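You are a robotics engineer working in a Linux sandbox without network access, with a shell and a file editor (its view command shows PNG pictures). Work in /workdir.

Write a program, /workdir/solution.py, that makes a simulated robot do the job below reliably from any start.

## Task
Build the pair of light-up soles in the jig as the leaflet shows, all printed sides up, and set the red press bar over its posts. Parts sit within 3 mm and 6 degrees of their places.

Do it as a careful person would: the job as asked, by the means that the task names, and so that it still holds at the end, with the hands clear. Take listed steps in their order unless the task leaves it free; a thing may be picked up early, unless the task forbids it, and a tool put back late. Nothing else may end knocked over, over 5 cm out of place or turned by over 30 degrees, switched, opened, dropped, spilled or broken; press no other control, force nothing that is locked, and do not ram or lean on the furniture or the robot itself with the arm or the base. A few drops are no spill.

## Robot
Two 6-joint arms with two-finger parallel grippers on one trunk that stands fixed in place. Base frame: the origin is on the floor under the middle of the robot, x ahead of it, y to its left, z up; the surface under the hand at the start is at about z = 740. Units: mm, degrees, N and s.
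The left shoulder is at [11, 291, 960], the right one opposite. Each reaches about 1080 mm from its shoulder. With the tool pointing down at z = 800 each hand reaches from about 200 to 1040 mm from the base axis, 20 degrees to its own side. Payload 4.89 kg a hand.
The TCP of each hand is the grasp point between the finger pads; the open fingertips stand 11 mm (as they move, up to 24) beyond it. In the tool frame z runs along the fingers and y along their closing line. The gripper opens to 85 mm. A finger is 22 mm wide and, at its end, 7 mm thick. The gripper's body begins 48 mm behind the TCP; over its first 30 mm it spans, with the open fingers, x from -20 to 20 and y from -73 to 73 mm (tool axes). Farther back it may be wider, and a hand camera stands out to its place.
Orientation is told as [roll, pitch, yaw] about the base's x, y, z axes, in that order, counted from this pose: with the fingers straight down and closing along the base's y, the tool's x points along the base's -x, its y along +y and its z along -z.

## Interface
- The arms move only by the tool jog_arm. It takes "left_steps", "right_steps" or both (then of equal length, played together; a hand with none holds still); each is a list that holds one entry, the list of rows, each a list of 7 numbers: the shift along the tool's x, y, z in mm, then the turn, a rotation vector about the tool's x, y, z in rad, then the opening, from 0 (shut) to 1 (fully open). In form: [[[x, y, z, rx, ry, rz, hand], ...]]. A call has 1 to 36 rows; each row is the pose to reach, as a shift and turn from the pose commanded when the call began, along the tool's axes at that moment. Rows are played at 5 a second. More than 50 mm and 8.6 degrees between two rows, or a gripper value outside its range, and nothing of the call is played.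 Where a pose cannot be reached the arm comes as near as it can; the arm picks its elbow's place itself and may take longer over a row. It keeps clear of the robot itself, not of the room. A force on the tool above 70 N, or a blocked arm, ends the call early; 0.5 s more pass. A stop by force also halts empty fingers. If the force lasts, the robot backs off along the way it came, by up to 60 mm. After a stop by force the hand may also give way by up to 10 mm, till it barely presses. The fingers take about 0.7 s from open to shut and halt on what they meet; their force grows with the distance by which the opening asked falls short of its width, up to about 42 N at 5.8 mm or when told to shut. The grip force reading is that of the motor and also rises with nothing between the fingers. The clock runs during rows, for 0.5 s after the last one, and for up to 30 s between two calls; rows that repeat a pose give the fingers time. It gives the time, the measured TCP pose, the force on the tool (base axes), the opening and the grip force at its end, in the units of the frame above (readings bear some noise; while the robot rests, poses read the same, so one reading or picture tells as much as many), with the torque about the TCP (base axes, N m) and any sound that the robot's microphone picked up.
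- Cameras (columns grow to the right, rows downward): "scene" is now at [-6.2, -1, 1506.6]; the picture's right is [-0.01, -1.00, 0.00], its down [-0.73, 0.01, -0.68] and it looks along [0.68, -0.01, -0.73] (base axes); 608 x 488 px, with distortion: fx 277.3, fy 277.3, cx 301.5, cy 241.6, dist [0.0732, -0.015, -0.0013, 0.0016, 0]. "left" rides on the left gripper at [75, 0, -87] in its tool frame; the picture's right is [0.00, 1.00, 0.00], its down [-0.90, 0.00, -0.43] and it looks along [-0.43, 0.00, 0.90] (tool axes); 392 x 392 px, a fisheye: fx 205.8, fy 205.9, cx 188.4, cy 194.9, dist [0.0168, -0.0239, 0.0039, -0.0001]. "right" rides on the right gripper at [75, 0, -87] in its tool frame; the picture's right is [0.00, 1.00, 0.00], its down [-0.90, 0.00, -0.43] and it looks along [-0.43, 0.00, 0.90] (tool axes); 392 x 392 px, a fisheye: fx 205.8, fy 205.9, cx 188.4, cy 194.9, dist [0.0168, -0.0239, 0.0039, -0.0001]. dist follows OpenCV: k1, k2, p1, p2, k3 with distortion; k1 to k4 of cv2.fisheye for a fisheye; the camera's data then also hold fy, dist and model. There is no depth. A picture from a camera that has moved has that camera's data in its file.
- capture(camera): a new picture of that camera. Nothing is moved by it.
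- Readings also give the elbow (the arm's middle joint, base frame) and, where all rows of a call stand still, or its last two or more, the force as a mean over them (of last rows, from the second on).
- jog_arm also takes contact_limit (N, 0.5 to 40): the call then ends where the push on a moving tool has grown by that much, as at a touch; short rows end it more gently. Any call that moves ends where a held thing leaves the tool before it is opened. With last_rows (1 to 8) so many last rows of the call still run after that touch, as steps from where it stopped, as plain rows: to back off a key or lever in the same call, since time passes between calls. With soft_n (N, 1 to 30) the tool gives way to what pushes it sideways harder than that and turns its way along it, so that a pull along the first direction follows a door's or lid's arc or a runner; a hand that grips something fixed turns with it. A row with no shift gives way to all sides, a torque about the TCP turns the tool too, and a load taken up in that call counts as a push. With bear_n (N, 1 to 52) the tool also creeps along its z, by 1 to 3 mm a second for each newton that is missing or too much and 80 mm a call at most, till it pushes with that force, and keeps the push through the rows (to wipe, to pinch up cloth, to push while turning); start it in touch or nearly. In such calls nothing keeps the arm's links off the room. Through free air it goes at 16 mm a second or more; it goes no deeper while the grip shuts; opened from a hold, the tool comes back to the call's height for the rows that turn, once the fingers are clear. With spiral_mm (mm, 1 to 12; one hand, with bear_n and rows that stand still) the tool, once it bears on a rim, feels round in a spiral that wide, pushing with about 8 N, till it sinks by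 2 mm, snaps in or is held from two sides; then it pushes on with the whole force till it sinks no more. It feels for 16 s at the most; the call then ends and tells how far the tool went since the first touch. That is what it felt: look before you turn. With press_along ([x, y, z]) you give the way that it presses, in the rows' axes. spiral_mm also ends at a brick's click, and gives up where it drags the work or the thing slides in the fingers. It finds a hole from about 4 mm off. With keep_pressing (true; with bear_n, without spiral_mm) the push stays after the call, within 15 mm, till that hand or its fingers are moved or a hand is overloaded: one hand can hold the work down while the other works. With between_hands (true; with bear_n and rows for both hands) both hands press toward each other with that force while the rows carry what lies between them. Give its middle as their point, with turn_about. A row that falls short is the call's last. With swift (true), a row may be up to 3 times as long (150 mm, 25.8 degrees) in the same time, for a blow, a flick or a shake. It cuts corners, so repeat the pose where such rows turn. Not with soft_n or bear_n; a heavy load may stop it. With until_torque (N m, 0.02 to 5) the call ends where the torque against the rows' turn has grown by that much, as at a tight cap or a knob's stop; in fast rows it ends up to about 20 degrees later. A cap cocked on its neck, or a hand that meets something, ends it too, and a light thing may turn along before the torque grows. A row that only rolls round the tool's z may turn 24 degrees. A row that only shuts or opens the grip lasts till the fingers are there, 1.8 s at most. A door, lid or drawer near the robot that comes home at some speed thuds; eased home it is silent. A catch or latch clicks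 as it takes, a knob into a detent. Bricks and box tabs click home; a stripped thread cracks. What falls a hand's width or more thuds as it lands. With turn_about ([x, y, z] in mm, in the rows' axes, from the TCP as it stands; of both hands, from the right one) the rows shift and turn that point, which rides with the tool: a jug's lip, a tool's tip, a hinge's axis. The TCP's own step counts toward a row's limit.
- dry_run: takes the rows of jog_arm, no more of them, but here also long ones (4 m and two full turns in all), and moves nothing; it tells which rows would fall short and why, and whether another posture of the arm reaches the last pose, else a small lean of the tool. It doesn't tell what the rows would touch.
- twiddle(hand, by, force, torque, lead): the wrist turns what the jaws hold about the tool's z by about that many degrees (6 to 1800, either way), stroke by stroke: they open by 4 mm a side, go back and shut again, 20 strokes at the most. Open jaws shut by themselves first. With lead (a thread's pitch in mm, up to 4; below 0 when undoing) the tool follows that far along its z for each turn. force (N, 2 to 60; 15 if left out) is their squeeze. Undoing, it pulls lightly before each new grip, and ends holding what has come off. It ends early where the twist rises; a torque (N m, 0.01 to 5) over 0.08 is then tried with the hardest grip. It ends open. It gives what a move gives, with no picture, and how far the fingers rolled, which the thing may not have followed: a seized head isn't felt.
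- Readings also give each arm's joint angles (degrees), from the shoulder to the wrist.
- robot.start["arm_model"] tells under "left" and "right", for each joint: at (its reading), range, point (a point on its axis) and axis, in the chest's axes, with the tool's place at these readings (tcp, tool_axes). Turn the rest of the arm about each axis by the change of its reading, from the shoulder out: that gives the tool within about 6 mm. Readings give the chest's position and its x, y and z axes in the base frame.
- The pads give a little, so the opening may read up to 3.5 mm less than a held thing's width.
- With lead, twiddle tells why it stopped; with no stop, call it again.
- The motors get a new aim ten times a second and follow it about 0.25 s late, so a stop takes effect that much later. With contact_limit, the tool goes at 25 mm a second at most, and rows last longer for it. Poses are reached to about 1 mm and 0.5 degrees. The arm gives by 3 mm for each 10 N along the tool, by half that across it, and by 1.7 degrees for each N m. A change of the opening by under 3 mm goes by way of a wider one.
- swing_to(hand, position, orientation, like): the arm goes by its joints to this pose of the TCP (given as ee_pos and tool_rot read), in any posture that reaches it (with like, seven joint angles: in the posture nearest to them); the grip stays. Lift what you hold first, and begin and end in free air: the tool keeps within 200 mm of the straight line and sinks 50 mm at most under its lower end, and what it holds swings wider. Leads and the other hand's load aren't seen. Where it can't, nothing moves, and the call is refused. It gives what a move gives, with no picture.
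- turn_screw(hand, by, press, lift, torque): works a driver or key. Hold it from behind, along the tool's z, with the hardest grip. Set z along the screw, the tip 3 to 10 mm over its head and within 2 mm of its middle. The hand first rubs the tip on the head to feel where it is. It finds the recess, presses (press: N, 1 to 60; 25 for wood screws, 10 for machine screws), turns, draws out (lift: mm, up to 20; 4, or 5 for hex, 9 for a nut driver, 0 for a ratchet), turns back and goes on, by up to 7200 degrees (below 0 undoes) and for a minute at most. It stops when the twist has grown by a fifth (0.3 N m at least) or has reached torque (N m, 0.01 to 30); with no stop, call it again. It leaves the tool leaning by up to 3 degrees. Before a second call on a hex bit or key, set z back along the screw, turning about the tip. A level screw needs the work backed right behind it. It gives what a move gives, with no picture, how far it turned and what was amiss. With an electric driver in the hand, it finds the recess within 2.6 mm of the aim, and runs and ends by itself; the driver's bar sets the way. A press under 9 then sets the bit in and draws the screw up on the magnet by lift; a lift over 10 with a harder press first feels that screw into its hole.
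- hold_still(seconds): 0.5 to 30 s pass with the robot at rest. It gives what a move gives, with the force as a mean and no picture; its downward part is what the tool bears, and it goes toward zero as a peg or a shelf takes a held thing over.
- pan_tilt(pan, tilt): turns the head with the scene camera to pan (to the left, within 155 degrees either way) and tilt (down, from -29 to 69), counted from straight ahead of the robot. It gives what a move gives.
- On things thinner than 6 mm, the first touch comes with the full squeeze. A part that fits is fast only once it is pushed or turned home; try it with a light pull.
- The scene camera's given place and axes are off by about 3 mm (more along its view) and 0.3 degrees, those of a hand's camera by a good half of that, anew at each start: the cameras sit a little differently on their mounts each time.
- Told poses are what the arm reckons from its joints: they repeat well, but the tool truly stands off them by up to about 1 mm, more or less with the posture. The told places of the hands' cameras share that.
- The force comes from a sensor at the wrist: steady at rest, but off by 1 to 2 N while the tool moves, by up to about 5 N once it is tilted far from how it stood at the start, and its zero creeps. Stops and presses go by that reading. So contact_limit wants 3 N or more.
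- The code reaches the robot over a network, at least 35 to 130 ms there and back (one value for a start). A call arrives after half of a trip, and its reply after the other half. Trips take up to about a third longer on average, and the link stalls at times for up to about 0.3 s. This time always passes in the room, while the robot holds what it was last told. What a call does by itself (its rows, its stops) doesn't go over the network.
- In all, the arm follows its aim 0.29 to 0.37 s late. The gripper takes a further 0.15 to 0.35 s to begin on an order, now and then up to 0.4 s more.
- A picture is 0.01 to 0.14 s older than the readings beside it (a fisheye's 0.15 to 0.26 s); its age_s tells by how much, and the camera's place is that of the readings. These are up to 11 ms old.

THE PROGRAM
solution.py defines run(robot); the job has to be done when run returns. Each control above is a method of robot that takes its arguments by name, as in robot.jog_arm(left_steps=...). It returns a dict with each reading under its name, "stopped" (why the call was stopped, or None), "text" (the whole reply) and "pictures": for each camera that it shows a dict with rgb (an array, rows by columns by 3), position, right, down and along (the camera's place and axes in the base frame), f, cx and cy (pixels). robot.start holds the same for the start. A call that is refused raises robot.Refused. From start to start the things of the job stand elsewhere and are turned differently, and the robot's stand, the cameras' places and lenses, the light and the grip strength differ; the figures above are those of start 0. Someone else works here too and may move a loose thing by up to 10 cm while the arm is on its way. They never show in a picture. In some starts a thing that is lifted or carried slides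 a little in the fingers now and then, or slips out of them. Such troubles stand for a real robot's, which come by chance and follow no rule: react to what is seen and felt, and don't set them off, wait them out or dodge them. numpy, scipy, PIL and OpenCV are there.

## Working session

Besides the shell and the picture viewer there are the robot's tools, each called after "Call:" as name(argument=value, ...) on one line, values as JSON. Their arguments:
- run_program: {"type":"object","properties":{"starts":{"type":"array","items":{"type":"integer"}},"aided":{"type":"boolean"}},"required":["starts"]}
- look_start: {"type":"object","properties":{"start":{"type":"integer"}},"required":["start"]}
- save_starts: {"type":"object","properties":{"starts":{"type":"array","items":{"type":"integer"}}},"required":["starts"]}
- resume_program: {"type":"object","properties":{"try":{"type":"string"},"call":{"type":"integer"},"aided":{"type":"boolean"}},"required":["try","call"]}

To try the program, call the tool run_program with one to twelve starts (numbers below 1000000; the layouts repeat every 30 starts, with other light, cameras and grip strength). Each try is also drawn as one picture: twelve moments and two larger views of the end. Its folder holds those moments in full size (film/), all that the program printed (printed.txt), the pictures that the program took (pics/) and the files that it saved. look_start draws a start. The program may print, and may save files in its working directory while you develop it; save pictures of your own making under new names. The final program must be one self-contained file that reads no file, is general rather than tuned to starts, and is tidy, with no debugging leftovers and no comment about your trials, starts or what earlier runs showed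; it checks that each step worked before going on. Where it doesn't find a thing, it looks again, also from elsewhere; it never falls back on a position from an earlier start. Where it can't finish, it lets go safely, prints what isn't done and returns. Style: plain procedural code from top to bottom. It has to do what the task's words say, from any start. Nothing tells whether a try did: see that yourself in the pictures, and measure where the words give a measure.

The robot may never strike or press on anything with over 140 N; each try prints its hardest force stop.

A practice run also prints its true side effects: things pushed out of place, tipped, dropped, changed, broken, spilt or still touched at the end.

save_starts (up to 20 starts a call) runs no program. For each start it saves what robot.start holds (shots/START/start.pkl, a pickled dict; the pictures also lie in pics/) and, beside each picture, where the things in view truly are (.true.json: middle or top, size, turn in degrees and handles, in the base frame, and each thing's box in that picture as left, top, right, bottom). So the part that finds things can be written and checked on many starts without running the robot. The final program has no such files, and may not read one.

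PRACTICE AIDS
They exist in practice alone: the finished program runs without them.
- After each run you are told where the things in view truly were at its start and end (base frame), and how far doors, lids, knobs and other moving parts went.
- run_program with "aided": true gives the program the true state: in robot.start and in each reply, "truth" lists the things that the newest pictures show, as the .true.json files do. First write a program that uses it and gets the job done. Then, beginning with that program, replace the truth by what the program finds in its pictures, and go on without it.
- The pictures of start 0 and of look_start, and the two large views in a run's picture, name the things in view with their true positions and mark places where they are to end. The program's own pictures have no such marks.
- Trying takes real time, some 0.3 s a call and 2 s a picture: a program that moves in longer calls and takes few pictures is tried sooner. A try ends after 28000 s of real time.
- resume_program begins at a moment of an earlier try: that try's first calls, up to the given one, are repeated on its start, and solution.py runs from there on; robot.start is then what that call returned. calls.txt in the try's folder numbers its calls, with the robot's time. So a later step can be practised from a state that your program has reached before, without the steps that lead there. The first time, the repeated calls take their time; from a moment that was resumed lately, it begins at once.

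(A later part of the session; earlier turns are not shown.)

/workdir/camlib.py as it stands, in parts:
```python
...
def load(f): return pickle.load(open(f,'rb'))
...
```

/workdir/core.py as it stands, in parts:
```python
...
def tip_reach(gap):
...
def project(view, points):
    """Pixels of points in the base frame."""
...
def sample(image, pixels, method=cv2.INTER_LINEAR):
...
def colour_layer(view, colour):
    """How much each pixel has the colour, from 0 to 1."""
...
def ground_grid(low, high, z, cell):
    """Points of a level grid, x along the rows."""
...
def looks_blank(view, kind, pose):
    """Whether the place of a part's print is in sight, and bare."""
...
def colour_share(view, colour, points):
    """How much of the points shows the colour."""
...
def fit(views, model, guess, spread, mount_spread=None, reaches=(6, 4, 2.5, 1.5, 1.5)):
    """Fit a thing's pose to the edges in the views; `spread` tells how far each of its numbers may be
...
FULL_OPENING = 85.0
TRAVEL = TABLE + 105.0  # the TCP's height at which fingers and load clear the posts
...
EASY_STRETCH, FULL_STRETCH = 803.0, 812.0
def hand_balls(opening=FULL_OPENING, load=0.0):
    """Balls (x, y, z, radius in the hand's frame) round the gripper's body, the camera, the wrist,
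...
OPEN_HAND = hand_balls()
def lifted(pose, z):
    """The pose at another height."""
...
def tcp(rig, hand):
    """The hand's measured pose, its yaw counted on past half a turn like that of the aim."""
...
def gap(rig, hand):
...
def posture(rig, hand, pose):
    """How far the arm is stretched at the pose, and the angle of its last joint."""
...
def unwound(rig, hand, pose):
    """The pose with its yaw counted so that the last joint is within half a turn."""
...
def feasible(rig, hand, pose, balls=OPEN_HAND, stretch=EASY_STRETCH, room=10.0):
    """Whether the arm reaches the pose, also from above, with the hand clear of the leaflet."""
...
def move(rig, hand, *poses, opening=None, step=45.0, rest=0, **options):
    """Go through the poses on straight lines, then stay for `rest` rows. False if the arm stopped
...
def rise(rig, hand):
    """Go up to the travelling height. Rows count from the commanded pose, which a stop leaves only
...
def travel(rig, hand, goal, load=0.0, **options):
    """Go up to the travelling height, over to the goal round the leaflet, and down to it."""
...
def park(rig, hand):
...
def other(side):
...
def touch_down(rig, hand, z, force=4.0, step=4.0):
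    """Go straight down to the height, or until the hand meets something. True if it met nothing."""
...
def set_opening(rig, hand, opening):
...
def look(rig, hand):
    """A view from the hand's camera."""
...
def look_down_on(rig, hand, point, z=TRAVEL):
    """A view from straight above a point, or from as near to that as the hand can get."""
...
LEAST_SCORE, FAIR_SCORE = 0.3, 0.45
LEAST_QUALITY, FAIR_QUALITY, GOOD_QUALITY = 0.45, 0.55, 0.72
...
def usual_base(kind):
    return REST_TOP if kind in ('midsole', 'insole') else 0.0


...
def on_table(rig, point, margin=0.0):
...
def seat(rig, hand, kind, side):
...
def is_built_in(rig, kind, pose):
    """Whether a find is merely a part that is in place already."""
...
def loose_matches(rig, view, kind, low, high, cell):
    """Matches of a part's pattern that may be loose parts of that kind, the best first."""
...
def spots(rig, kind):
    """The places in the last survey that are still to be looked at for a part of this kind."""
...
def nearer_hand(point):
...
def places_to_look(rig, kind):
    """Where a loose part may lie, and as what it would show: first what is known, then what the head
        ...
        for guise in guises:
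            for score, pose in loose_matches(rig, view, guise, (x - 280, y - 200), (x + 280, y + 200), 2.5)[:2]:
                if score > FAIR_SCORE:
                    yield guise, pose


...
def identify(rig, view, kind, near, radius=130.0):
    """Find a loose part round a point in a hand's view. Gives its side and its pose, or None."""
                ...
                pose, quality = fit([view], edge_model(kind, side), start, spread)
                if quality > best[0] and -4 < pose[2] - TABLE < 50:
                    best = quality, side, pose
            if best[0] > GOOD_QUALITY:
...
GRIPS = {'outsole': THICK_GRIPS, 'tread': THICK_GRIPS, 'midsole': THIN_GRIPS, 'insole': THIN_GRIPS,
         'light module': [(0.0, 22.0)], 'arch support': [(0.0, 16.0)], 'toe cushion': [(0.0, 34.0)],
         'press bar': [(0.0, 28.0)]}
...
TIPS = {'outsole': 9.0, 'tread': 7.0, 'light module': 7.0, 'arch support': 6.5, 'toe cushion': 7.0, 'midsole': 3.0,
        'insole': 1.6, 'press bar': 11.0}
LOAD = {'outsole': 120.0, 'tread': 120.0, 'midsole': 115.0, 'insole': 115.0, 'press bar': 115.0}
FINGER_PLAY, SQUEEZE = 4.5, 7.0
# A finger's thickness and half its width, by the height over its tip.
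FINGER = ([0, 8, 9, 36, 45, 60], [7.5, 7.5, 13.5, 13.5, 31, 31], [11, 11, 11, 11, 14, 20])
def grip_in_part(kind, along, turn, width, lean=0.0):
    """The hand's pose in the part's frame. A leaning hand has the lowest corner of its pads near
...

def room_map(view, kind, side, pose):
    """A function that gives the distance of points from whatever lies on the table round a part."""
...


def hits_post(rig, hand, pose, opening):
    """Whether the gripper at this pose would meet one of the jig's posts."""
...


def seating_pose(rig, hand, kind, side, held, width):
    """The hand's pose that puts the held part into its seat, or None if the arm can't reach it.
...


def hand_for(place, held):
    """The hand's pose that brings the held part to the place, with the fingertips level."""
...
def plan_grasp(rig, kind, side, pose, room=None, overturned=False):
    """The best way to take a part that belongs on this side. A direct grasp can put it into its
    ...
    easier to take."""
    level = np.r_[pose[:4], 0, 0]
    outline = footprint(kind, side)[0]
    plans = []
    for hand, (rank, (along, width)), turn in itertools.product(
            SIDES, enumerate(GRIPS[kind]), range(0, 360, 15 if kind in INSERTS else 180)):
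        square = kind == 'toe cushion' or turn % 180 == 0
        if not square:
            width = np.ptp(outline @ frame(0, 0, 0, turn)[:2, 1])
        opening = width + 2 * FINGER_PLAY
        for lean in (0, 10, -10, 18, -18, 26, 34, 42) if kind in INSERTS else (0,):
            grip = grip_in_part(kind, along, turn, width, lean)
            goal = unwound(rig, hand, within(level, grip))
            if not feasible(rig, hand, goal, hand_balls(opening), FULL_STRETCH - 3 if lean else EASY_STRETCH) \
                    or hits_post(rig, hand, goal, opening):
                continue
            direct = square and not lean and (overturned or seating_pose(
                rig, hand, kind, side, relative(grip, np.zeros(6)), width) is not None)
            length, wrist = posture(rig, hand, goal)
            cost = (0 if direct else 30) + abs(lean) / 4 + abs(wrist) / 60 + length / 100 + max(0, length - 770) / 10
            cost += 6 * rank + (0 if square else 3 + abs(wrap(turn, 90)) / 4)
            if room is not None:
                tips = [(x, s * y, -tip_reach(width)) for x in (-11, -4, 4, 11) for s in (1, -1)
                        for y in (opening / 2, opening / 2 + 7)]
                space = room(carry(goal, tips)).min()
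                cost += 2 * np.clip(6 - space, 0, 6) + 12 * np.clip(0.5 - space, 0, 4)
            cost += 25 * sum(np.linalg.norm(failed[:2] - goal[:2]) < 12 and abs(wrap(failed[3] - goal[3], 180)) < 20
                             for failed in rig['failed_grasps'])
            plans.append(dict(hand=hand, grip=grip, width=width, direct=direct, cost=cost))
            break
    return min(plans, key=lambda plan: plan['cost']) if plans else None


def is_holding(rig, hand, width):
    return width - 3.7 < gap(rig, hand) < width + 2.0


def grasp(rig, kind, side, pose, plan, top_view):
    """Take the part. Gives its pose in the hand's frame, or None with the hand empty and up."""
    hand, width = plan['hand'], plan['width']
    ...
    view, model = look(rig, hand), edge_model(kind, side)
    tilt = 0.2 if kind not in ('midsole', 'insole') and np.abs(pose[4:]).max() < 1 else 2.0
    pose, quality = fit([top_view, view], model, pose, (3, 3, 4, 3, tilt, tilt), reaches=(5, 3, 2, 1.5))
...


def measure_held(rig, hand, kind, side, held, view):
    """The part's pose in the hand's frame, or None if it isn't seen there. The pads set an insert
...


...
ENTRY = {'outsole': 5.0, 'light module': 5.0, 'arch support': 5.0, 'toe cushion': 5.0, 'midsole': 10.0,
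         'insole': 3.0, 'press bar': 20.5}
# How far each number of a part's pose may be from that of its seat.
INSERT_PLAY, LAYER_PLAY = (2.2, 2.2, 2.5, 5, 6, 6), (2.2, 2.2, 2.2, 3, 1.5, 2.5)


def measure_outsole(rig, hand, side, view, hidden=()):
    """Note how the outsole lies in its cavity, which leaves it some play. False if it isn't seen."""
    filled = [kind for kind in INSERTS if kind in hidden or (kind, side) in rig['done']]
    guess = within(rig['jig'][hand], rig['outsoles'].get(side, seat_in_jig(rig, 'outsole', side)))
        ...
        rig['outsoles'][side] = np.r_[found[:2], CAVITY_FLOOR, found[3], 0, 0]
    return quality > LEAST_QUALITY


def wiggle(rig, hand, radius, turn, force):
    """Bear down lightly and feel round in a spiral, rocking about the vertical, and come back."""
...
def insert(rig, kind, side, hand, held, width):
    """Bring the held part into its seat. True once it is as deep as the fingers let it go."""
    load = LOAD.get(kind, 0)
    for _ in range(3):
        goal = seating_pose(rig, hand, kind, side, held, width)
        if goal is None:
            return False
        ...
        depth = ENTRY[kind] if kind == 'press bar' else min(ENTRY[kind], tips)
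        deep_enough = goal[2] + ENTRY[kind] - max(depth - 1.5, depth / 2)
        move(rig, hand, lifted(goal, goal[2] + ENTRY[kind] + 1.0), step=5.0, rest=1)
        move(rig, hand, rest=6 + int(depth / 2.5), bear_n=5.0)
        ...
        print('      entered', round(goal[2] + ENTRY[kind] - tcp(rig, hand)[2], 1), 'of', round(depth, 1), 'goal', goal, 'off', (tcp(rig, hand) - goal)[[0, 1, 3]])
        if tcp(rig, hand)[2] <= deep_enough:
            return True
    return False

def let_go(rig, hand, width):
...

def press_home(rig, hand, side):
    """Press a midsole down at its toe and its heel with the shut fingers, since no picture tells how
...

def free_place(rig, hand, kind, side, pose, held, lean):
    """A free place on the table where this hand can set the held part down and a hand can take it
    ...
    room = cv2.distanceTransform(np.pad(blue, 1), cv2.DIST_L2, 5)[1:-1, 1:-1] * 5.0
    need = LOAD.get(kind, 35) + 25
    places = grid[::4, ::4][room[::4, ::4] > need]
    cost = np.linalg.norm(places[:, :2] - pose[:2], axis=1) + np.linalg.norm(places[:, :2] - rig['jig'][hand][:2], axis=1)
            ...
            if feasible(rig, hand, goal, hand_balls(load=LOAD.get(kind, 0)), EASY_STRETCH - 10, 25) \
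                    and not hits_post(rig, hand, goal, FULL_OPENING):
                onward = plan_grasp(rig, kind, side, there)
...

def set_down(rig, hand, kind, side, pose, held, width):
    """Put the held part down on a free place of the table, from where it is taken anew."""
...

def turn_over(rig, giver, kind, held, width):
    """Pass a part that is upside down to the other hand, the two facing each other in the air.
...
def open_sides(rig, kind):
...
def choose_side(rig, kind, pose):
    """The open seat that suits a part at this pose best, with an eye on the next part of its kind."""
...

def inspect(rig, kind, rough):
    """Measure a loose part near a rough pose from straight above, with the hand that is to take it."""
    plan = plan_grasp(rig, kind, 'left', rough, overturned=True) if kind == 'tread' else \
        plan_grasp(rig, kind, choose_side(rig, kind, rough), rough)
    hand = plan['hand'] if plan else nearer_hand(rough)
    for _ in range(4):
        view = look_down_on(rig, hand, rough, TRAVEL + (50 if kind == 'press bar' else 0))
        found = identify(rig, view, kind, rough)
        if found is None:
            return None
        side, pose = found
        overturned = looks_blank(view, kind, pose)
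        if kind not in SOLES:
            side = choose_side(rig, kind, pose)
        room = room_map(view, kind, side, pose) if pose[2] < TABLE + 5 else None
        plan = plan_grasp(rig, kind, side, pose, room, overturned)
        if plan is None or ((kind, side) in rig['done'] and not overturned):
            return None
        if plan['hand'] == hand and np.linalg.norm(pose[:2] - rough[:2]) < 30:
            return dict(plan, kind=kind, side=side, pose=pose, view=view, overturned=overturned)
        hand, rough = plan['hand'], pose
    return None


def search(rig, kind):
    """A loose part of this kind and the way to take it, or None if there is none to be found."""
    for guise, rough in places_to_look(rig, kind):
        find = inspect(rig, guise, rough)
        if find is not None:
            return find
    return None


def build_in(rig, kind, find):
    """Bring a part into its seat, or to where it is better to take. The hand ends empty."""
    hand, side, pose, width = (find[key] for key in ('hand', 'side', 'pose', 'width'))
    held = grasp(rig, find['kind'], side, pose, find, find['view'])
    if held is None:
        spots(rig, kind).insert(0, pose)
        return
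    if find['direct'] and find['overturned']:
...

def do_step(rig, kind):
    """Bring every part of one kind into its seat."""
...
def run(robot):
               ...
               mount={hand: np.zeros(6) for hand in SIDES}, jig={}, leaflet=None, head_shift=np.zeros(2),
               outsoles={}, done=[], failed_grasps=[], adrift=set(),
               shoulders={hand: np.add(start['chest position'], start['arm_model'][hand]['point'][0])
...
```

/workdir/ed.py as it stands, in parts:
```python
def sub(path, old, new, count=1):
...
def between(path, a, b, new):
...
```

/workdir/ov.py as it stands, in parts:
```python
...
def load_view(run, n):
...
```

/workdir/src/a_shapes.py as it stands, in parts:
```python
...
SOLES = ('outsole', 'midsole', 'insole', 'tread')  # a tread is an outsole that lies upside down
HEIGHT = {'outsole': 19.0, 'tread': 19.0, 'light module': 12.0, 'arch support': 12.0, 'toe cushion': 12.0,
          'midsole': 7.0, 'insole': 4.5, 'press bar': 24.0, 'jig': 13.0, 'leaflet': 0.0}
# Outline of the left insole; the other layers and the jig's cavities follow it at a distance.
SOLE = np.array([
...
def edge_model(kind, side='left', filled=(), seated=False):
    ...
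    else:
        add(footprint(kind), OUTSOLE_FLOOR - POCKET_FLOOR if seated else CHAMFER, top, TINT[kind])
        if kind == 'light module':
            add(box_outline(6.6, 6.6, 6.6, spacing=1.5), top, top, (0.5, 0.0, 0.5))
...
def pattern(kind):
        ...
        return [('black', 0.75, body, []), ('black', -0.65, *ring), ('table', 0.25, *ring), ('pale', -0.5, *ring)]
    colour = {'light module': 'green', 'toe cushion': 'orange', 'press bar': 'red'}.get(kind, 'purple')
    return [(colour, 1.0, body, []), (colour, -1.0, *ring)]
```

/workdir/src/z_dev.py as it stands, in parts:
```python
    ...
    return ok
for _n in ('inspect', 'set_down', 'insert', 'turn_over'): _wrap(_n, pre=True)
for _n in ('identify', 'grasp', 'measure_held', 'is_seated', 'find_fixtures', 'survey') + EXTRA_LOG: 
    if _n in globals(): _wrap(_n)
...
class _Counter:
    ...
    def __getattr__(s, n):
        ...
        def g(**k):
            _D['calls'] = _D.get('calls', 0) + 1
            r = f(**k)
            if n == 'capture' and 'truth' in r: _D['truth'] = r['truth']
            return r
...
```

View /workdir/v/m.png

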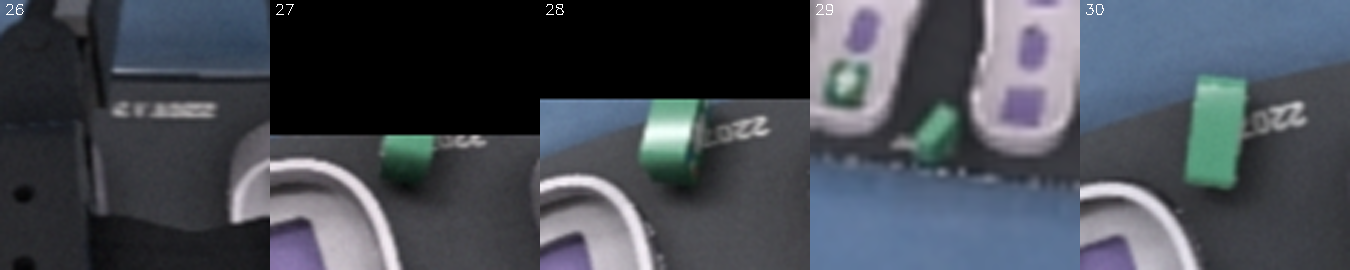

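```bash
cd /workdir && python3 - <<'EOF'
from ed import *
sub(A, """# Outline of the left insole;""", """COLOUR = {'outsole': 'white', 'tread': 'purple', 'light module': 'green', 'arch support': 'black',
          'toe cushion': 'orange', 'midsole': 'grey', 'insole': 'purple', 'press bar': 'red'}
# Outline of the left insole;""")
sub(A, """    colour = {'light module': 'green', 'toe cushion': 'orange', 'press bar': 'red'}.get(kind, 'purple')
    return [(colour, 1.0, body, []), (colour, -1.0, *ring)]""", """    return [(COLOUR[kind], 1.0, body, []), (COLOUR[kind], -1.0, *ring)]""")
sub(A, """        add(footprint(kind), OUTSOLE_FLOOR - POCKET_FLOOR if seated else CHAMFER, top, TINT[kind])
""", """        edge = top - {'arch support': 0.5, 'toe cushion': 0.9}.get(kind, 0.0)
        add(footprint(kind), OUTSOLE_FLOOR - POCKET_FLOOR if seated else CHAMFER, edge, TINT[kind])
""")
sub(D, """            for score, pose in loose_matches(rig, view, guise, (x - 280, y - 200), (x + 280, y + 200), 2.5)[:2]:
                if score > FAIR_SCORE:
                    yield guise, pose
""", """            for _, pose in loose_matches(rig, view, guise, (x - 250, y - 170), (x + 250, y + 170), 2.5)[:2]:
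                yield guise, pose
""")
sub(D, "                if quality > best[0] and -4 < pose[2] - TABLE < 50:\n", """                lowest = carry(pose, at_height(footprint(kind)[0], 0))[:, 2].min()
                if quality > best[0] and -3 < lowest - TABLE < 40:
""")
s = open(D).read()
open(D, 'w').write(s + '''

def find_blotch(rig, view, kind, near):
    """The patch of a part's colour round a point, whatever way the part lies. Gives the pose of its
    middle, x along its length, and its breadth; or None."""
    outline = footprint(kind)[0].astype(np.float32)
    radius = outline.max() + 70
    grid = ground_grid(near[:2] - radius, near[:2] + radius, TABLE + 20, 1.0)
    shown = (sample(colour_layer(view, COLOUR[kind]), project(view, grid)) > 0.5).astype(np.uint8)
    for operation, size in ((cv2.MORPH_CLOSE, 7), (cv2.MORPH_OPEN, 5)):
        shown = cv2.morphologyEx(shown, operation, np.ones((size, size), np.uint8))
    blotches = []
    for contour in cv2.findContours(shown, cv2.RETR_EXTERNAL, cv2.CHAIN_APPROX_SIMPLE)[0]:
        middle, size, angle = cv2.minAreaRect(contour[..., ::-1].copy())
        pose = np.r_[grid[0, 0, :2] + middle, TABLE + 20, angle + 90 * (size[1] > size[0]), 0, 0]
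        if 0.25 < size[0] * size[1] / cv2.contourArea(outline) < 2.2 and min(size) < 80 \\
                and on_table(rig, pose) and not is_built_in(rig, kind, pose):
            blotches.append((pose, min(size) + 1.0))
    return min(blotches, key=lambda blotch: np.linalg.norm(blotch[0][:2] - near[:2]), default=None)
''')
sub(E, "'insole': 1.6, 'press bar'", "'insole': 0.5, 'press bar'")
sub(E, "FINGER_PLAY, SQUEEZE = 4.5, 7.0\n", "SQUEEZE = 7.0\n")
between(E, "def hits_post(", "def seating_pose(", '''def obstacles(rig, hand):
    """Points on the upper edges of the jig, its posts and the parts built in."""
    jig = rig['jig'][hand]
    clouds = [carry(jig, at_height(box_outline(100, 130, 8)[0], HEIGHT['jig']))]
    for y, z in itertools.product((-POST_Y, POST_Y), (POST_TOP, POST_TOP - 15, POST_TOP - 30)):
        clouds.append(carry(jig, at_height(box_outline(5, 5, 5, (POST_X, y))[0], z)))
    for kind, side in rig['done']:
        for grow in (0, -3.3) if kind == 'outsole' else (0,):
            clouds.append(carry(seat(rig, hand, kind, side), at_height(footprint(kind, side, grow)[0], HEIGHT[kind])))
    return np.vstack(clouds)


def clearance(points, pose, opening):
    """The least distance of the points from the gripper and from the space between its fingers."""
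    local = carry(relative(pose, np.zeros(6)), points)
    x, y, z = np.abs(local[:, 0]), np.abs(local[:, 1]), local[:, 2] + tip_reach(opening)
    thickness, half_width = (np.interp(z, FINGER[0], sizes) for sizes in FINGER[1:])
    fingers = np.where(z > -0.5, np.maximum(x - half_width, y - opening / 2 - thickness), np.inf)
    body = np.linalg.norm(local[:, None] - OPEN_HAND[:2, :3], axis=2) - OPEN_HAND[:2, 3] - 3
    return min(fingers.min(), body.min())


''')
between(E, "    level = np.r_[pose[:4], 0, 0]\n    outline", "def is_holding(", '''    outline = footprint(kind, side)[0]
    fixed = {hand: obstacles(rig, hand) for hand in SIDES}
    plans = []
    for hand, (rank, (along, width)), turn in itertools.product(
            SIDES, enumerate(GRIPS[kind]), range(0, 360, 15 if kind in INSERTS else 180)):
        square = kind == 'toe cushion' or turn % 180 == 0
        if not square:
            width = np.ptp(outline @ frame(0, 0, 0, turn)[:2, 1])
        for lean in (0, 10, -10, 18, -18, 26, 34, 42) if kind in INSERTS else (0,):
            grip = grip_in_part(kind, along, turn, width, lean)
            goal = grasp_pose(rig, hand, pose, grip)
            if feasible(rig, hand, goal, hand_balls(width + 9), FULL_STRETCH - 3 if lean else EASY_STRETCH):
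                break
        else:
            continue
        direct = square and not lean and (overturned or seating_pose(
            rig, hand, kind, side, relative(grip, np.zeros(6)), width) is not None)
        length, wrist = posture(rig, hand, goal)
        cost = (0 if direct else 30) + abs(lean) / 4 + abs(wrist) / 60 + length / 100 + max(0, length - 770) / 10
        cost += 6 * rank + (0 if square else 3 + abs(wrap(turn, 90)) / 4)
        cost += 25 * sum(np.linalg.norm(failed[:2] - goal[:2]) < 12 and abs(wrap(failed[3] - goal[3], 180)) < 20
                         for failed in rig['failed_grasps'])
        for play, risk in ((4.5, 0), (2.5, 6)):
            opening = width + 2 * play
            space = clearance(fixed[hand], goal, opening)
            if space < 1.0:
                continue
            if room is not None:
                tips = [(x, s * y, -tip_reach(width)) for x in (-11, -4, 4, 11) for s in (1, -1)
                        for y in (opening / 2, opening / 2 + 7)]
                space = min(space, room(carry(goal, tips)).min())
            risk += 2 * np.clip(5 - space, 0, 5) + 20 * np.clip(1 - space, 0, 4)
            plans.append(dict(hand=hand, grip=grip, width=width, opening=opening, direct=direct, cost=cost + risk))
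    return min(plans, key=lambda plan: plan['cost'], default=None)


''')
sub(E, '''def room_map(''', '''def grasp_pose(rig, hand, pose, grip):
    """The hand's pose for a grip on a part that may lie aslant."""
    goal = unwound(rig, hand, within(np.r_[pose[:4], 0, 0], grip))
    return lifted(goal, goal[2] + within(pose, [grip[0], 0, 0])[2] - pose[2])


def room_map(''')
between(E, "def grasp(rig", "def measure_held(", '''def grasp(rig, find):
    """Take a part as planned. Gives its pose in the hand's frame, or None with the hand empty."""
    hand, kind, pose, grip, width = (find[key] for key in ('hand', 'kind', 'pose', 'grip', 'width'))
    goal = grasp_pose(rig, hand, pose, grip)
    top = carry(pose, at_height(footprint(kind)[0], HEIGHT[kind]))[:, 2].max()
    hover = max(TABLE + 34, top + 10) - pose[2] - TIPS[kind]
    if not travel(rig, hand, lifted(goal, goal[2] + hover), opening=find['opening'], rest=3):
        rig['failed_grasps'].append(goal)
        return None
    view, model = look(rig, hand), edge_model(kind, find['side'])
    tilt = 0.2 if kind not in ('midsole', 'insole') and np.abs(pose[4:]).max() < 1 else 2.0
    pose, quality = fit([find['view'], view], model, pose, (3, 3, 4, 3, tilt, tilt), reaches=(5, 3, 2, 1.5))
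    if fit([view], model, pose, np.full(6, 0.2), reaches=(1.5,))[1] < LEAST_QUALITY - 0.1:
        rig['failed_grasps'].append(np.r_[goal[:3], np.nan, 0, 0])
        return None
    if kind == 'toe cushion':
        pose[3] = goal[3] - grip[3]
    goal = grasp_pose(rig, hand, pose, grip)
    move(rig, hand, lifted(goal, goal[2] + hover - 3), step=3.0)
    if touch_down(rig, hand, goal[2], step=3.0) or tcp(rig, hand)[2] < goal[2] + 1.5:
        move(rig, hand, opening=width - SQUEEZE, rest=5)
        if is_holding(rig, hand, width):
            held = relative(tcp(rig, hand), pose)
            move(rig, hand, lifted(rig['aim'][hand], goal[2] + 15), step=5.0)
            return held
        set_opening(rig, hand, find['opening'])
    rig['failed_grasps'].append(goal)
    rise(rig, hand)
    return None


''')
between(E, "def press_home(", "def free_place(", '''def press_home(rig, hand, kind, side, lying):
    """Press a thin layer down at its toe and its heel with the shut fingers, since pictures hardly
    tell how deep it lies in the rim. An end that stays up is rubbed in. True once both are down."""
    place = seat(rig, hand, kind, side)
    top = place[2] + HEIGHT[kind] + tip_reach(2)
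    ends_down = 0
    for along in (60, -62, 60, -62, 60):
        start, end = (np.r_[within(pose, [along, 0, 0])[:2], top + 20, place[3], 0, 0] for pose in (lying, place))
        if rig['aim'][hand][2] < top + 25:
            move(rig, hand, lifted(rig['aim'][hand], start[2]), start, step=25.0)
        else:
            travel(rig, hand, start, opening=2, rest=3)
        touch_down(rig, hand, top - 3, force=5.0)
        if tcp(rig, hand)[2] > top + 1.0:
            print('      stuck', along, round(tcp(rig, hand)[2] - top, 1))
            move(rig, hand, lifted(end, rig['aim'][hand][2]), step=1.5, rest=2, bear_n=4.0)
            wiggle(rig, hand, 2.0, 0.0, 5.0)
        print('      pressed', along, round(tcp(rig, hand)[2] - top, 1))
        ends_down = ends_down + 1 if tcp(rig, hand)[2] <= top + 1.0 else 0
        if ends_down == 2:
            break
    rise(rig, hand)
    return ends_down == 2


def is_seated(rig, hand, kind, side, *views):
    """Look, and for the thin layers feel, whether a part lies in its seat. Views from beside it tell
    its height better."""
    place, model = seat(rig, hand, kind, side), edge_model(kind, side, seated=True)
    if kind == 'press bar':
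        view = look_down_on(rig, hand, place, TRAVEL + 60)
    else:
        view = look_down_on(rig, hand, seat(rig, hand, 'outsole', side))
    if kind in THIN:
        face = carry(place, at_height(sole_outline(side, -6.0)[0], HEIGHT[kind]))
        lying, quality = fit([view], model, place + [0, 0, 3, 0, 0, 0], (5, 5, 3, 4, 3, 3), reaches=(8, 6, 4, 2.5, 1.5))
        print('      grey', round(colour_share(view, COLOUR[kind], face), 2), relative(place, lying), round(quality, 2))
        return (colour_share(view, COLOUR[kind], face) > 0.7 and not looks_blank(view, kind, place)
                and press_home(rig, hand, kind, side, lying if quality > LEAST_QUALITY else place))
    pose, quality = fit([*views, view], model, place, (2, 2, 3, 3, 2, 0.5 if kind == 'press bar' else 2),
                        reaches=(4, 2.5, 1.5, 1.5))
    offset = np.abs(relative(place, pose))
    print('      offset', relative(place, pose), round(quality, 2))
    if quality < LEAST_QUALITY or looks_blank(view, kind, pose) \\
            or (offset > (INSERT_PLAY if kind in INSERTS else LONG_PLAY)).any():
        return False
    if kind != 'press bar':
        measure_outsole(rig, hand, side, view)
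    return True


''')
sub(E, "INSERT_PLAY, LAYER_PLAY = (2.2, 2.2, 2.5, 5, 6, 6), (2.2, 2.2, 2.2, 3, 1.5, 2.5)", "INSERT_PLAY, LONG_PLAY = (2.2, 2.2, 2.5, 5, 6, 6), (2.5, 2.5, 2.0, 3, 1.5, 3.5)")
sub(E, "def measure_outsole(rig, hand, side, view, hidden=()):\n    \"\"\"Note how the outsole lies in its cavity, which leaves it some play. False if it isn't seen.\"\"\"\n    filled = [kind for kind in INSERTS if kind in hidden or (kind, side) in rig['done']]",
 "def measure_outsole(rig, hand, side, view):\n    \"\"\"Note how the outsole lies in its cavity, which leaves it some play.\"\"\"\n    filled = [kind for kind in INSERTS if (kind, side) in rig['done']]")
sub(E, "    return quality > LEAST_QUALITY\n", "")
sub(A, "HEIGHT = {'outsole'", "THIN = ('midsole', 'insole')\nHEIGHT = {'outsole'")
sub(D, "REST_TOP if kind in ('midsole', 'insole') else", "REST_TOP if kind in THIN else")
sub(E, "kind not in ('midsole', 'insole') and", "kind not in THIN and")
sub(E, "                    and not hits_post(rig, hand, goal, FULL_OPENING):", "                    and clearance(obstacles(rig, hand), goal, FULL_OPENING) > 5:")
between(E, "def set_down(", "def turn_over(", '''def set_down(rig, hand, kind, side, pose, held, width, roll=0.0):
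    """Put the held part down on a free place of the table, from where it is taken anew. With the hand
    rolled, a part that stood on its edge falls flat there. Gives the place, or None if the part
    slipped out on the way."""
    place = free_place(rig, hand, kind, side, pose, held, abs(rig['aim'][hand][4]) > 5, 45.0 if roll else 0.0)
    if place is None:
        place = pose
    goal = hand_for(place, held)
    travel(rig, hand, lifted(goal, goal[2] + 30), LOAD.get(kind, 0))
    if roll and is_holding(rig, hand, width):
        rolled = [rig['aim'][hand] + [0, 0, 10, 0, 0, sign * roll] for sign in (1, -1)]
        move(rig, hand, min(rolled, key=lambda way: posture(rig, hand, way)[0]))
    if not is_holding(rig, hand, width):
        return None
    touch_down(rig, hand, TABLE + 10, force=3.0, step=3.0)
    if roll:
        move(rig, hand, rig['aim'][hand] + [0, 0, 3, 0, 0, 0])
    set_opening(rig, hand, width + 7)
    here = rig['aim'][hand]
    move(rig, hand, np.r_[carry(here, [0, 0, 35 if roll else 15]), here[3:]], step=4.0)
    if roll:
        move(rig, hand, np.r_[here[:2], TRAVEL, here[3], 0, 0])
    rig['set_down'].append((*place[:2], LOAD.get(kind, 20) + 15))
    return place


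def salvage(rig, kind, pose, breadth):
    """Take a part that lies in no known way across its breadth, feeling for the ground, and lay it
    flat on the table. Gives its new place, or None."""
    opening = min(breadth + 13, FULL_OPENING)
    ways = [(hand, unwound(rig, hand, np.r_[pose[:2], TABLE + 45 + tip_reach(opening), pose[3] + turn, 0, 0]))
            for hand in SIDES for turn in (0, 180)]
    ways = [(hand, above) for hand, above in ways if feasible(rig, hand, above, hand_balls(opening))
            and clearance(obstacles(rig, hand), above - [0, 0, 15, 0, 0, 0], opening) > 1]
    if not ways:
        return None
    hand, above = min(ways, key=lambda way: posture(rig, *way)[0] + abs(posture(rig, *way)[1]))
    park(rig, other(hand))
    travel(rig, hand, lifted(above, TRAVEL), opening=opening)
    over_outsole = any(done == 'outsole' and np.all(np.abs(relative(seat(rig, hand, done, side), pose)[:2]) < (90, 45))
                       for done, side in rig['done'])
    floor = CAVITY_FLOOR + HEIGHT['outsole'] - 1 if over_outsole and kind not in INSERTS else -2
    move(rig, hand, lifted(above, above[2] + 15), step=15.0)
    touch_down(rig, hand, TABLE + floor + tip_reach(opening), force=3.0)
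    move(rig, hand, rig['aim'][hand] + [0, 0, 1.5 + tip_reach(breadth) - tip_reach(opening), 0, 0, 0])
    move(rig, hand, opening=0.0, rest=7)
    width = gap(rig, hand)
    if not 3 < width < breadth + 8:
        set_opening(rig, hand, opening)
        rise(rig, hand)
        return None
    held = np.array([0, 0, -tip_reach(width) - 10, 0, 0, 0])
    move(rig, hand, rig['aim'][hand] + [0, 0, 15, 0, 0, 0], step=5.0)
    on_edge = width < min(HEIGHT[kind] + 2, GRIPS[kind][0][1] - 2.5)
    return set_down(rig, hand, kind, open_sides(rig, kind)[0], np.r_[pose[:2], TABLE, above[3:]], held, width,
                    50.0 if on_edge else 0.0)


''')
sub(E, "def free_place(rig, hand, kind, side, pose, held, lean):", "def free_place(rig, hand, kind, side, pose, held, lean, extra):")
sub(E, "    need = LOAD.get(kind, 35) + 25\n", "    need = max(LOAD.get(kind, 35), 35 + extra) + 25\n")
between(E, "def inspect(", "def do_step(", '''def inspect(rig, kind, rough):
    """Measure a loose part near a rough pose from straight above, with the hand that is to take it.
    Of a part that has fallen and lies in no known way, or defies the grasps, it gives the breadth."""
    side = 'left' if kind == 'tread' else choose_side(rig, kind, rough)
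    plan = plan_grasp(rig, kind, side, rough, overturned=kind == 'tread')
    hand = plan['hand'] if plan else nearer_hand(rough)
    for _ in range(4):
        view = look_down_on(rig, hand, rough, TRAVEL + (50 if kind == 'press bar' else 0))
        side, pose = identify(rig, view, kind, rough) or (None, None)
        plan = None
        if pose is not None:
            overturned = looks_blank(view, kind, pose)
            if kind not in SOLES:
                side = choose_side(rig, kind, pose)
            if (kind, side) in rig['done'] and not overturned:
                return None
            room = room_map(view, kind, side, pose) if pose[2] < TABLE + 5 else None
            plan = plan_grasp(rig, kind, side, pose, room, overturned)
        if kind in rig['fallen'] and (plan is None or 2 <= sum(
                np.linalg.norm(failed[:2] - within(pose, plan['grip'])[:2]) < 15 for failed in rig['failed_grasps'])):
            blotch = find_blotch(rig, view, kind, rough if pose is None else pose)
            if blotch is not None and np.linalg.norm(blotch[0][:2] - rough[:2]) < 12:
                return dict(pose=blotch[0], breadth=blotch[1])
            if blotch is not None:
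                rough = blotch[0]
                continue
        if plan is None:
            return None
        if plan['hand'] == hand and np.linalg.norm(pose[:2] - rough[:2]) < 30:
            return dict(plan, kind=kind, side=side, pose=pose, view=view, overturned=overturned)
        hand, rough = plan['hand'], pose
    return None


def search(rig, kind):
    """A loose part of this kind and the way to take it, or None if there is none to be found."""
    for guise, rough in places_to_look(rig, kind):
        find = inspect(rig, guise, rough)
        if find is not None:
            return find
    return None


def build_in(rig, kind, find):
    """Bring a part into its seat, or to where it is better to take; the hand ends empty. Gives the
    place at which to look for it if it isn't in its seat yet."""
    if 'breadth' in find:
        return salvage(rig, kind, find['pose'], find['breadth'])
    hand, side, pose, width = (find[key] for key in ('hand', 'side', 'pose', 'width'))
    held = grasp(rig, find)
    if held is None:
        return pose
    if find['direct'] and find['overturned'] and is_holding(rig, hand, width):
        hand, held, width = turn_over(rig, hand, find['kind'], held, width)
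        side = other(side) if kind in SOLES else side
    elif find['direct'] and insert(rig, kind, side, hand, held, width):
        let_go(rig, hand, width)
        if not is_seated(rig, hand, kind, side, *([] if kind in THIN else [look(rig, hand)])):
            return seat(rig, hand, kind, side)
        rig['done'].append((kind, side))
        return None
    place = set_down(rig, hand, kind, side, pose, held, width) if is_holding(rig, hand, width) else None
    if place is not None:
        return place
    # The part has slipped out, perhaps over the jig or even into its seat.
    rig['fallen'].add(kind)
    let_go(rig, hand, width + 4)
    if side in open_sides(rig, kind) and is_seated(rig, hand, kind, side):
        rig['done'].append((kind, side))
        return None
    return rig['jig'][hand]


''')
sub(E, "        build_in(rig, kind, find)\n", """        place = build_in(rig, kind, find)
        if place is not None:
            spots(rig, kind).insert(0, place)
""")
sub(E, "failed_grasps=[], adrift=set(),", "failed_grasps=[], fallen=set(), adrift=set(),")
sub(E, """    load = LOAD.get(kind, 0)
    for _ in range(3):
        goal = seating_pose(rig, hand, kind, side, held, width)
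        if goal is None:""", """    load = LOAD.get(kind, 0)
    for _ in range(3):
        goal = seating_pose(rig, hand, kind, side, held, width)
        if goal is None or not is_holding(rig, hand, width):""")
sub(E, "        if tcp(rig, hand)[2] <= deep_enough:\n            return True", "        if tcp(rig, hand)[2] <= deep_enough:\n            return is_holding(rig, hand, width)")
sub(E, "        deep_enough = goal[2] + ENTRY[kind] - max(depth - 1.5, depth / 2)\n", "        deep_enough = goal[2] + ENTRY[kind] - (depth - 1.5)\n")
sub(Z, "('inspect', 'set_down', 'insert', 'turn_over')", "('inspect', 'set_down', 'insert', 'turn_over', 'salvage')")
sub(Z, "('identify', 'grasp',", "('identify', 'find_blotch', 'grasp',")
sub(Z, """            r = f(**k)
""", """            if n == 'jog_arm' and _D.get('drop'):
                key = _D['drop'][0] + '_steps'
                if key in k and len(k[key][0]) > 5:
                    rows = k[key][0]; cut = _rng.integers(1, len(rows) - 4)
                    for row in rows[cut:]: row[6] = min(1.0, (_D['drop'][1] + 9) / 85)
                    print('      DROP at row', cut, 'of', len(rows)); _D['drop'] = None
            r = f(**k)
""")
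s = open(Z).read()
open(Z, 'w').write(s + '''if 'drop' in MODE:
    _ins, _step, _dropped = insert, do_step, []
    def insert(rig, kind, side, hand, held, width):
        global _rng
        if not _dropped: _rng = np.random.default_rng(int(abs(rig['jig']['left'][0] * 1e4)) % 100000 + len(MODE))
        if _dropped.count(kind) < (2 if kind in INSERTS else 1): _D['drop'] = hand, width; _dropped.append(kind)
        r = _ins(rig, kind, side, hand, held, width); _D['drop'] = None
        return r
    def do_step(rig, kind):
        ok = _step(rig, kind)
        if not ok: print('Not done (dev)', kind, _t())
        return ok or kind != 'outsole'
''')
EOF
cat > build.sh <<'EOF'
#!/bin/bash
# build.sh dev|final [mode]
cd /workdir
cat src/a_shapes.py src/b_sight.py src/c_arms.py src/d_find.py src/e_work.py > core.py
if [ "$1" = dev ]; then (cat core.py; echo "EXTRA_LOG = (); MODE = '$2'"; cat src/z_dev.py) > solution.py; else cp core.py solution.py; fi
python3 -c "import ast,sys; ast.parse(open('/workdir/solution.py').read())" && echo built
EOF
./build.sh dev drop; python3 - <<'EOF'
import ov, pickle, glob, core as C, numpy as np, time
np.set_printoptions(precision=2, suppress=True, linewidth=200)
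rig,args,n=pickle.load(open('runs/011_start1/rig122.pkl','rb')) if glob.glob('runs/011_start1/rig122.pkl') else pickle.load(open('runs/011_start1/rig120.pkl','rb'))
v,_=ov.load_view('runs/011_start1',30)
print(C.find_blotch(rig,v,'light module',args[1]))
for run,c in (('011_start5','arch'),('011_start8','arch'),('011_start3','arch')):
    for f in sorted(glob.glob(f'runs/{run}/rig*.pkl'),key=lambda s:int(s.split('rig')[1][:-4])):
        rig,args,n=pickle.load(open(f,'rb'))
        if c in args[0]:
            v,_=ov.load_view('runs/'+run,n+1); rig['failed_grasps']=[]; t=time.process_time()
            r=C.identify(rig,v,args[0],args[1])
            if r: side=C.open_sides(rig,args[0])[-1]; print(run,r[1],C.plan_grasp(rig,args[0],side,r[1],C.room_map(v,args[0],side,r[1])),round(time.process_time()-t,2))
EOF
```

```text
built
(array([526.13, 141.83, 760.  , 158.2 ,   0.  ,   0.  ]), 16.598407745361328)
011_start5 [ 772.72 -220.07  740.09   18.61   -0.      0.  ] {'hand': 'right', 'grip': array([ 0.  ,  0.  , 30.28,  0.  ,  0.  ,  0.  ]), 'width': 16.0, 'opening': 25.0, 'direct': True, 'cost': np.float64(6.524543450949097)} 0.24
011_start5 [783.55 -99.59 740.38  39.7   -0.     0.  ] {'hand': 'right', 'grip': array([ 0. ,  0. , 29.4, 60. ,  0. ,  0. ]), 'width': np.float64(33.06070045455344), 'opening': np.float64(42.06070045455344), 'direct': False, 'cost': np.float64(48.779537886906446)} 0.2
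011_start5 [783.63 -99.65 740.23  39.56   0.    -0.  ] {'hand': 'right', 'grip': array([ 0. ,  0. , 29.4, 60. ,  0. ,  0. ]), 'width': np.float64(33.06070045455344), 'opening': np.float64(42.06070045455344), 'direct': False, 'cost': np.float64(48.74259619455873)} 0.2
011_start5 [ 831.85 -159.63  740.37    1.74   -0.     -0.  ] {'hand': 'right', 'grip': array([ 0.  ,  0.  , 30.28,  0.  ,  0.  ,  0.  ]), 'width': 16.0, 'opening': 25.0, 'direct': True, 'cost': np.float64(7.17803847358788)} 0.25
011_start8 [ 781.07 -308.37  740.74   -3.94    0.     -0.  ] {'hand': 'right', 'grip': array([ 0.  ,  0.  , 30.28,  0.  ,  0.  ,  0.  ]), 'width': 16.0, 'opening': 25.0, 'direct': True, 'cost': np.float64(6.2307570641110654)} 0.28
011_start8 [495.24  63.06 740.26 119.52   0.     0.  ] {'hand': 'left', 'grip': array([  0. ,   0. ,  29.4, 240. ,   0. ,   0. ]), 'width': np.float64(33.06070045455344), 'opening': np.float64(42.06070045455344), 'direct': False, 'cost': np.float64(45.4157853723926)} 0.23
011_start8 [495.46  63.14 740.78 119.38   0.    -0.  ] {'hand': 'left', 'grip': array([  0. ,   0. ,  29.4, 240. ,   0. ,   0. ]), 'width': np.float64(33.06070045455344), 'opening': np.float64(42.06070045455344), 'direct': False, 'cost': np.float64(45.41515107314507)} 0.24
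011_start8 [450.66 120.68 740.58   1.92  -0.    -0.  ] {'hand': 'left', 'grip': array([ 0.  ,  0.  , 30.28,  0.  ,  0.  ,  0.  ]), 'width': 16.0, 'opening': 25.0, 'direct': True, 'cost': np.float64(4.1663104507405775)} 0.21
011_start3 [798.74 105.06 740.16  89.4   -0.01   0.01] {'hand': 'left', 'grip': array([  0.  ,   0.  ,  30.28, 180.  ,   0.  ,   0.  ]), 'width': 16.0, 'opening': 25.0, 'direct': True, 'cost': np.float64(8.224145689197142)} 0.27
011_start3 [451.88 100.32 740.35   2.66  -0.     0.  ] {'hand': 'left', 'grip': array([ 0.  ,  0.  , 30.28,  0.  ,  0.  ,  0.  ]), 'width': 16.0, 'opening': 25.0, 'direct': True, 'cost': np.float64(4.354387174941561)} 0.23
```

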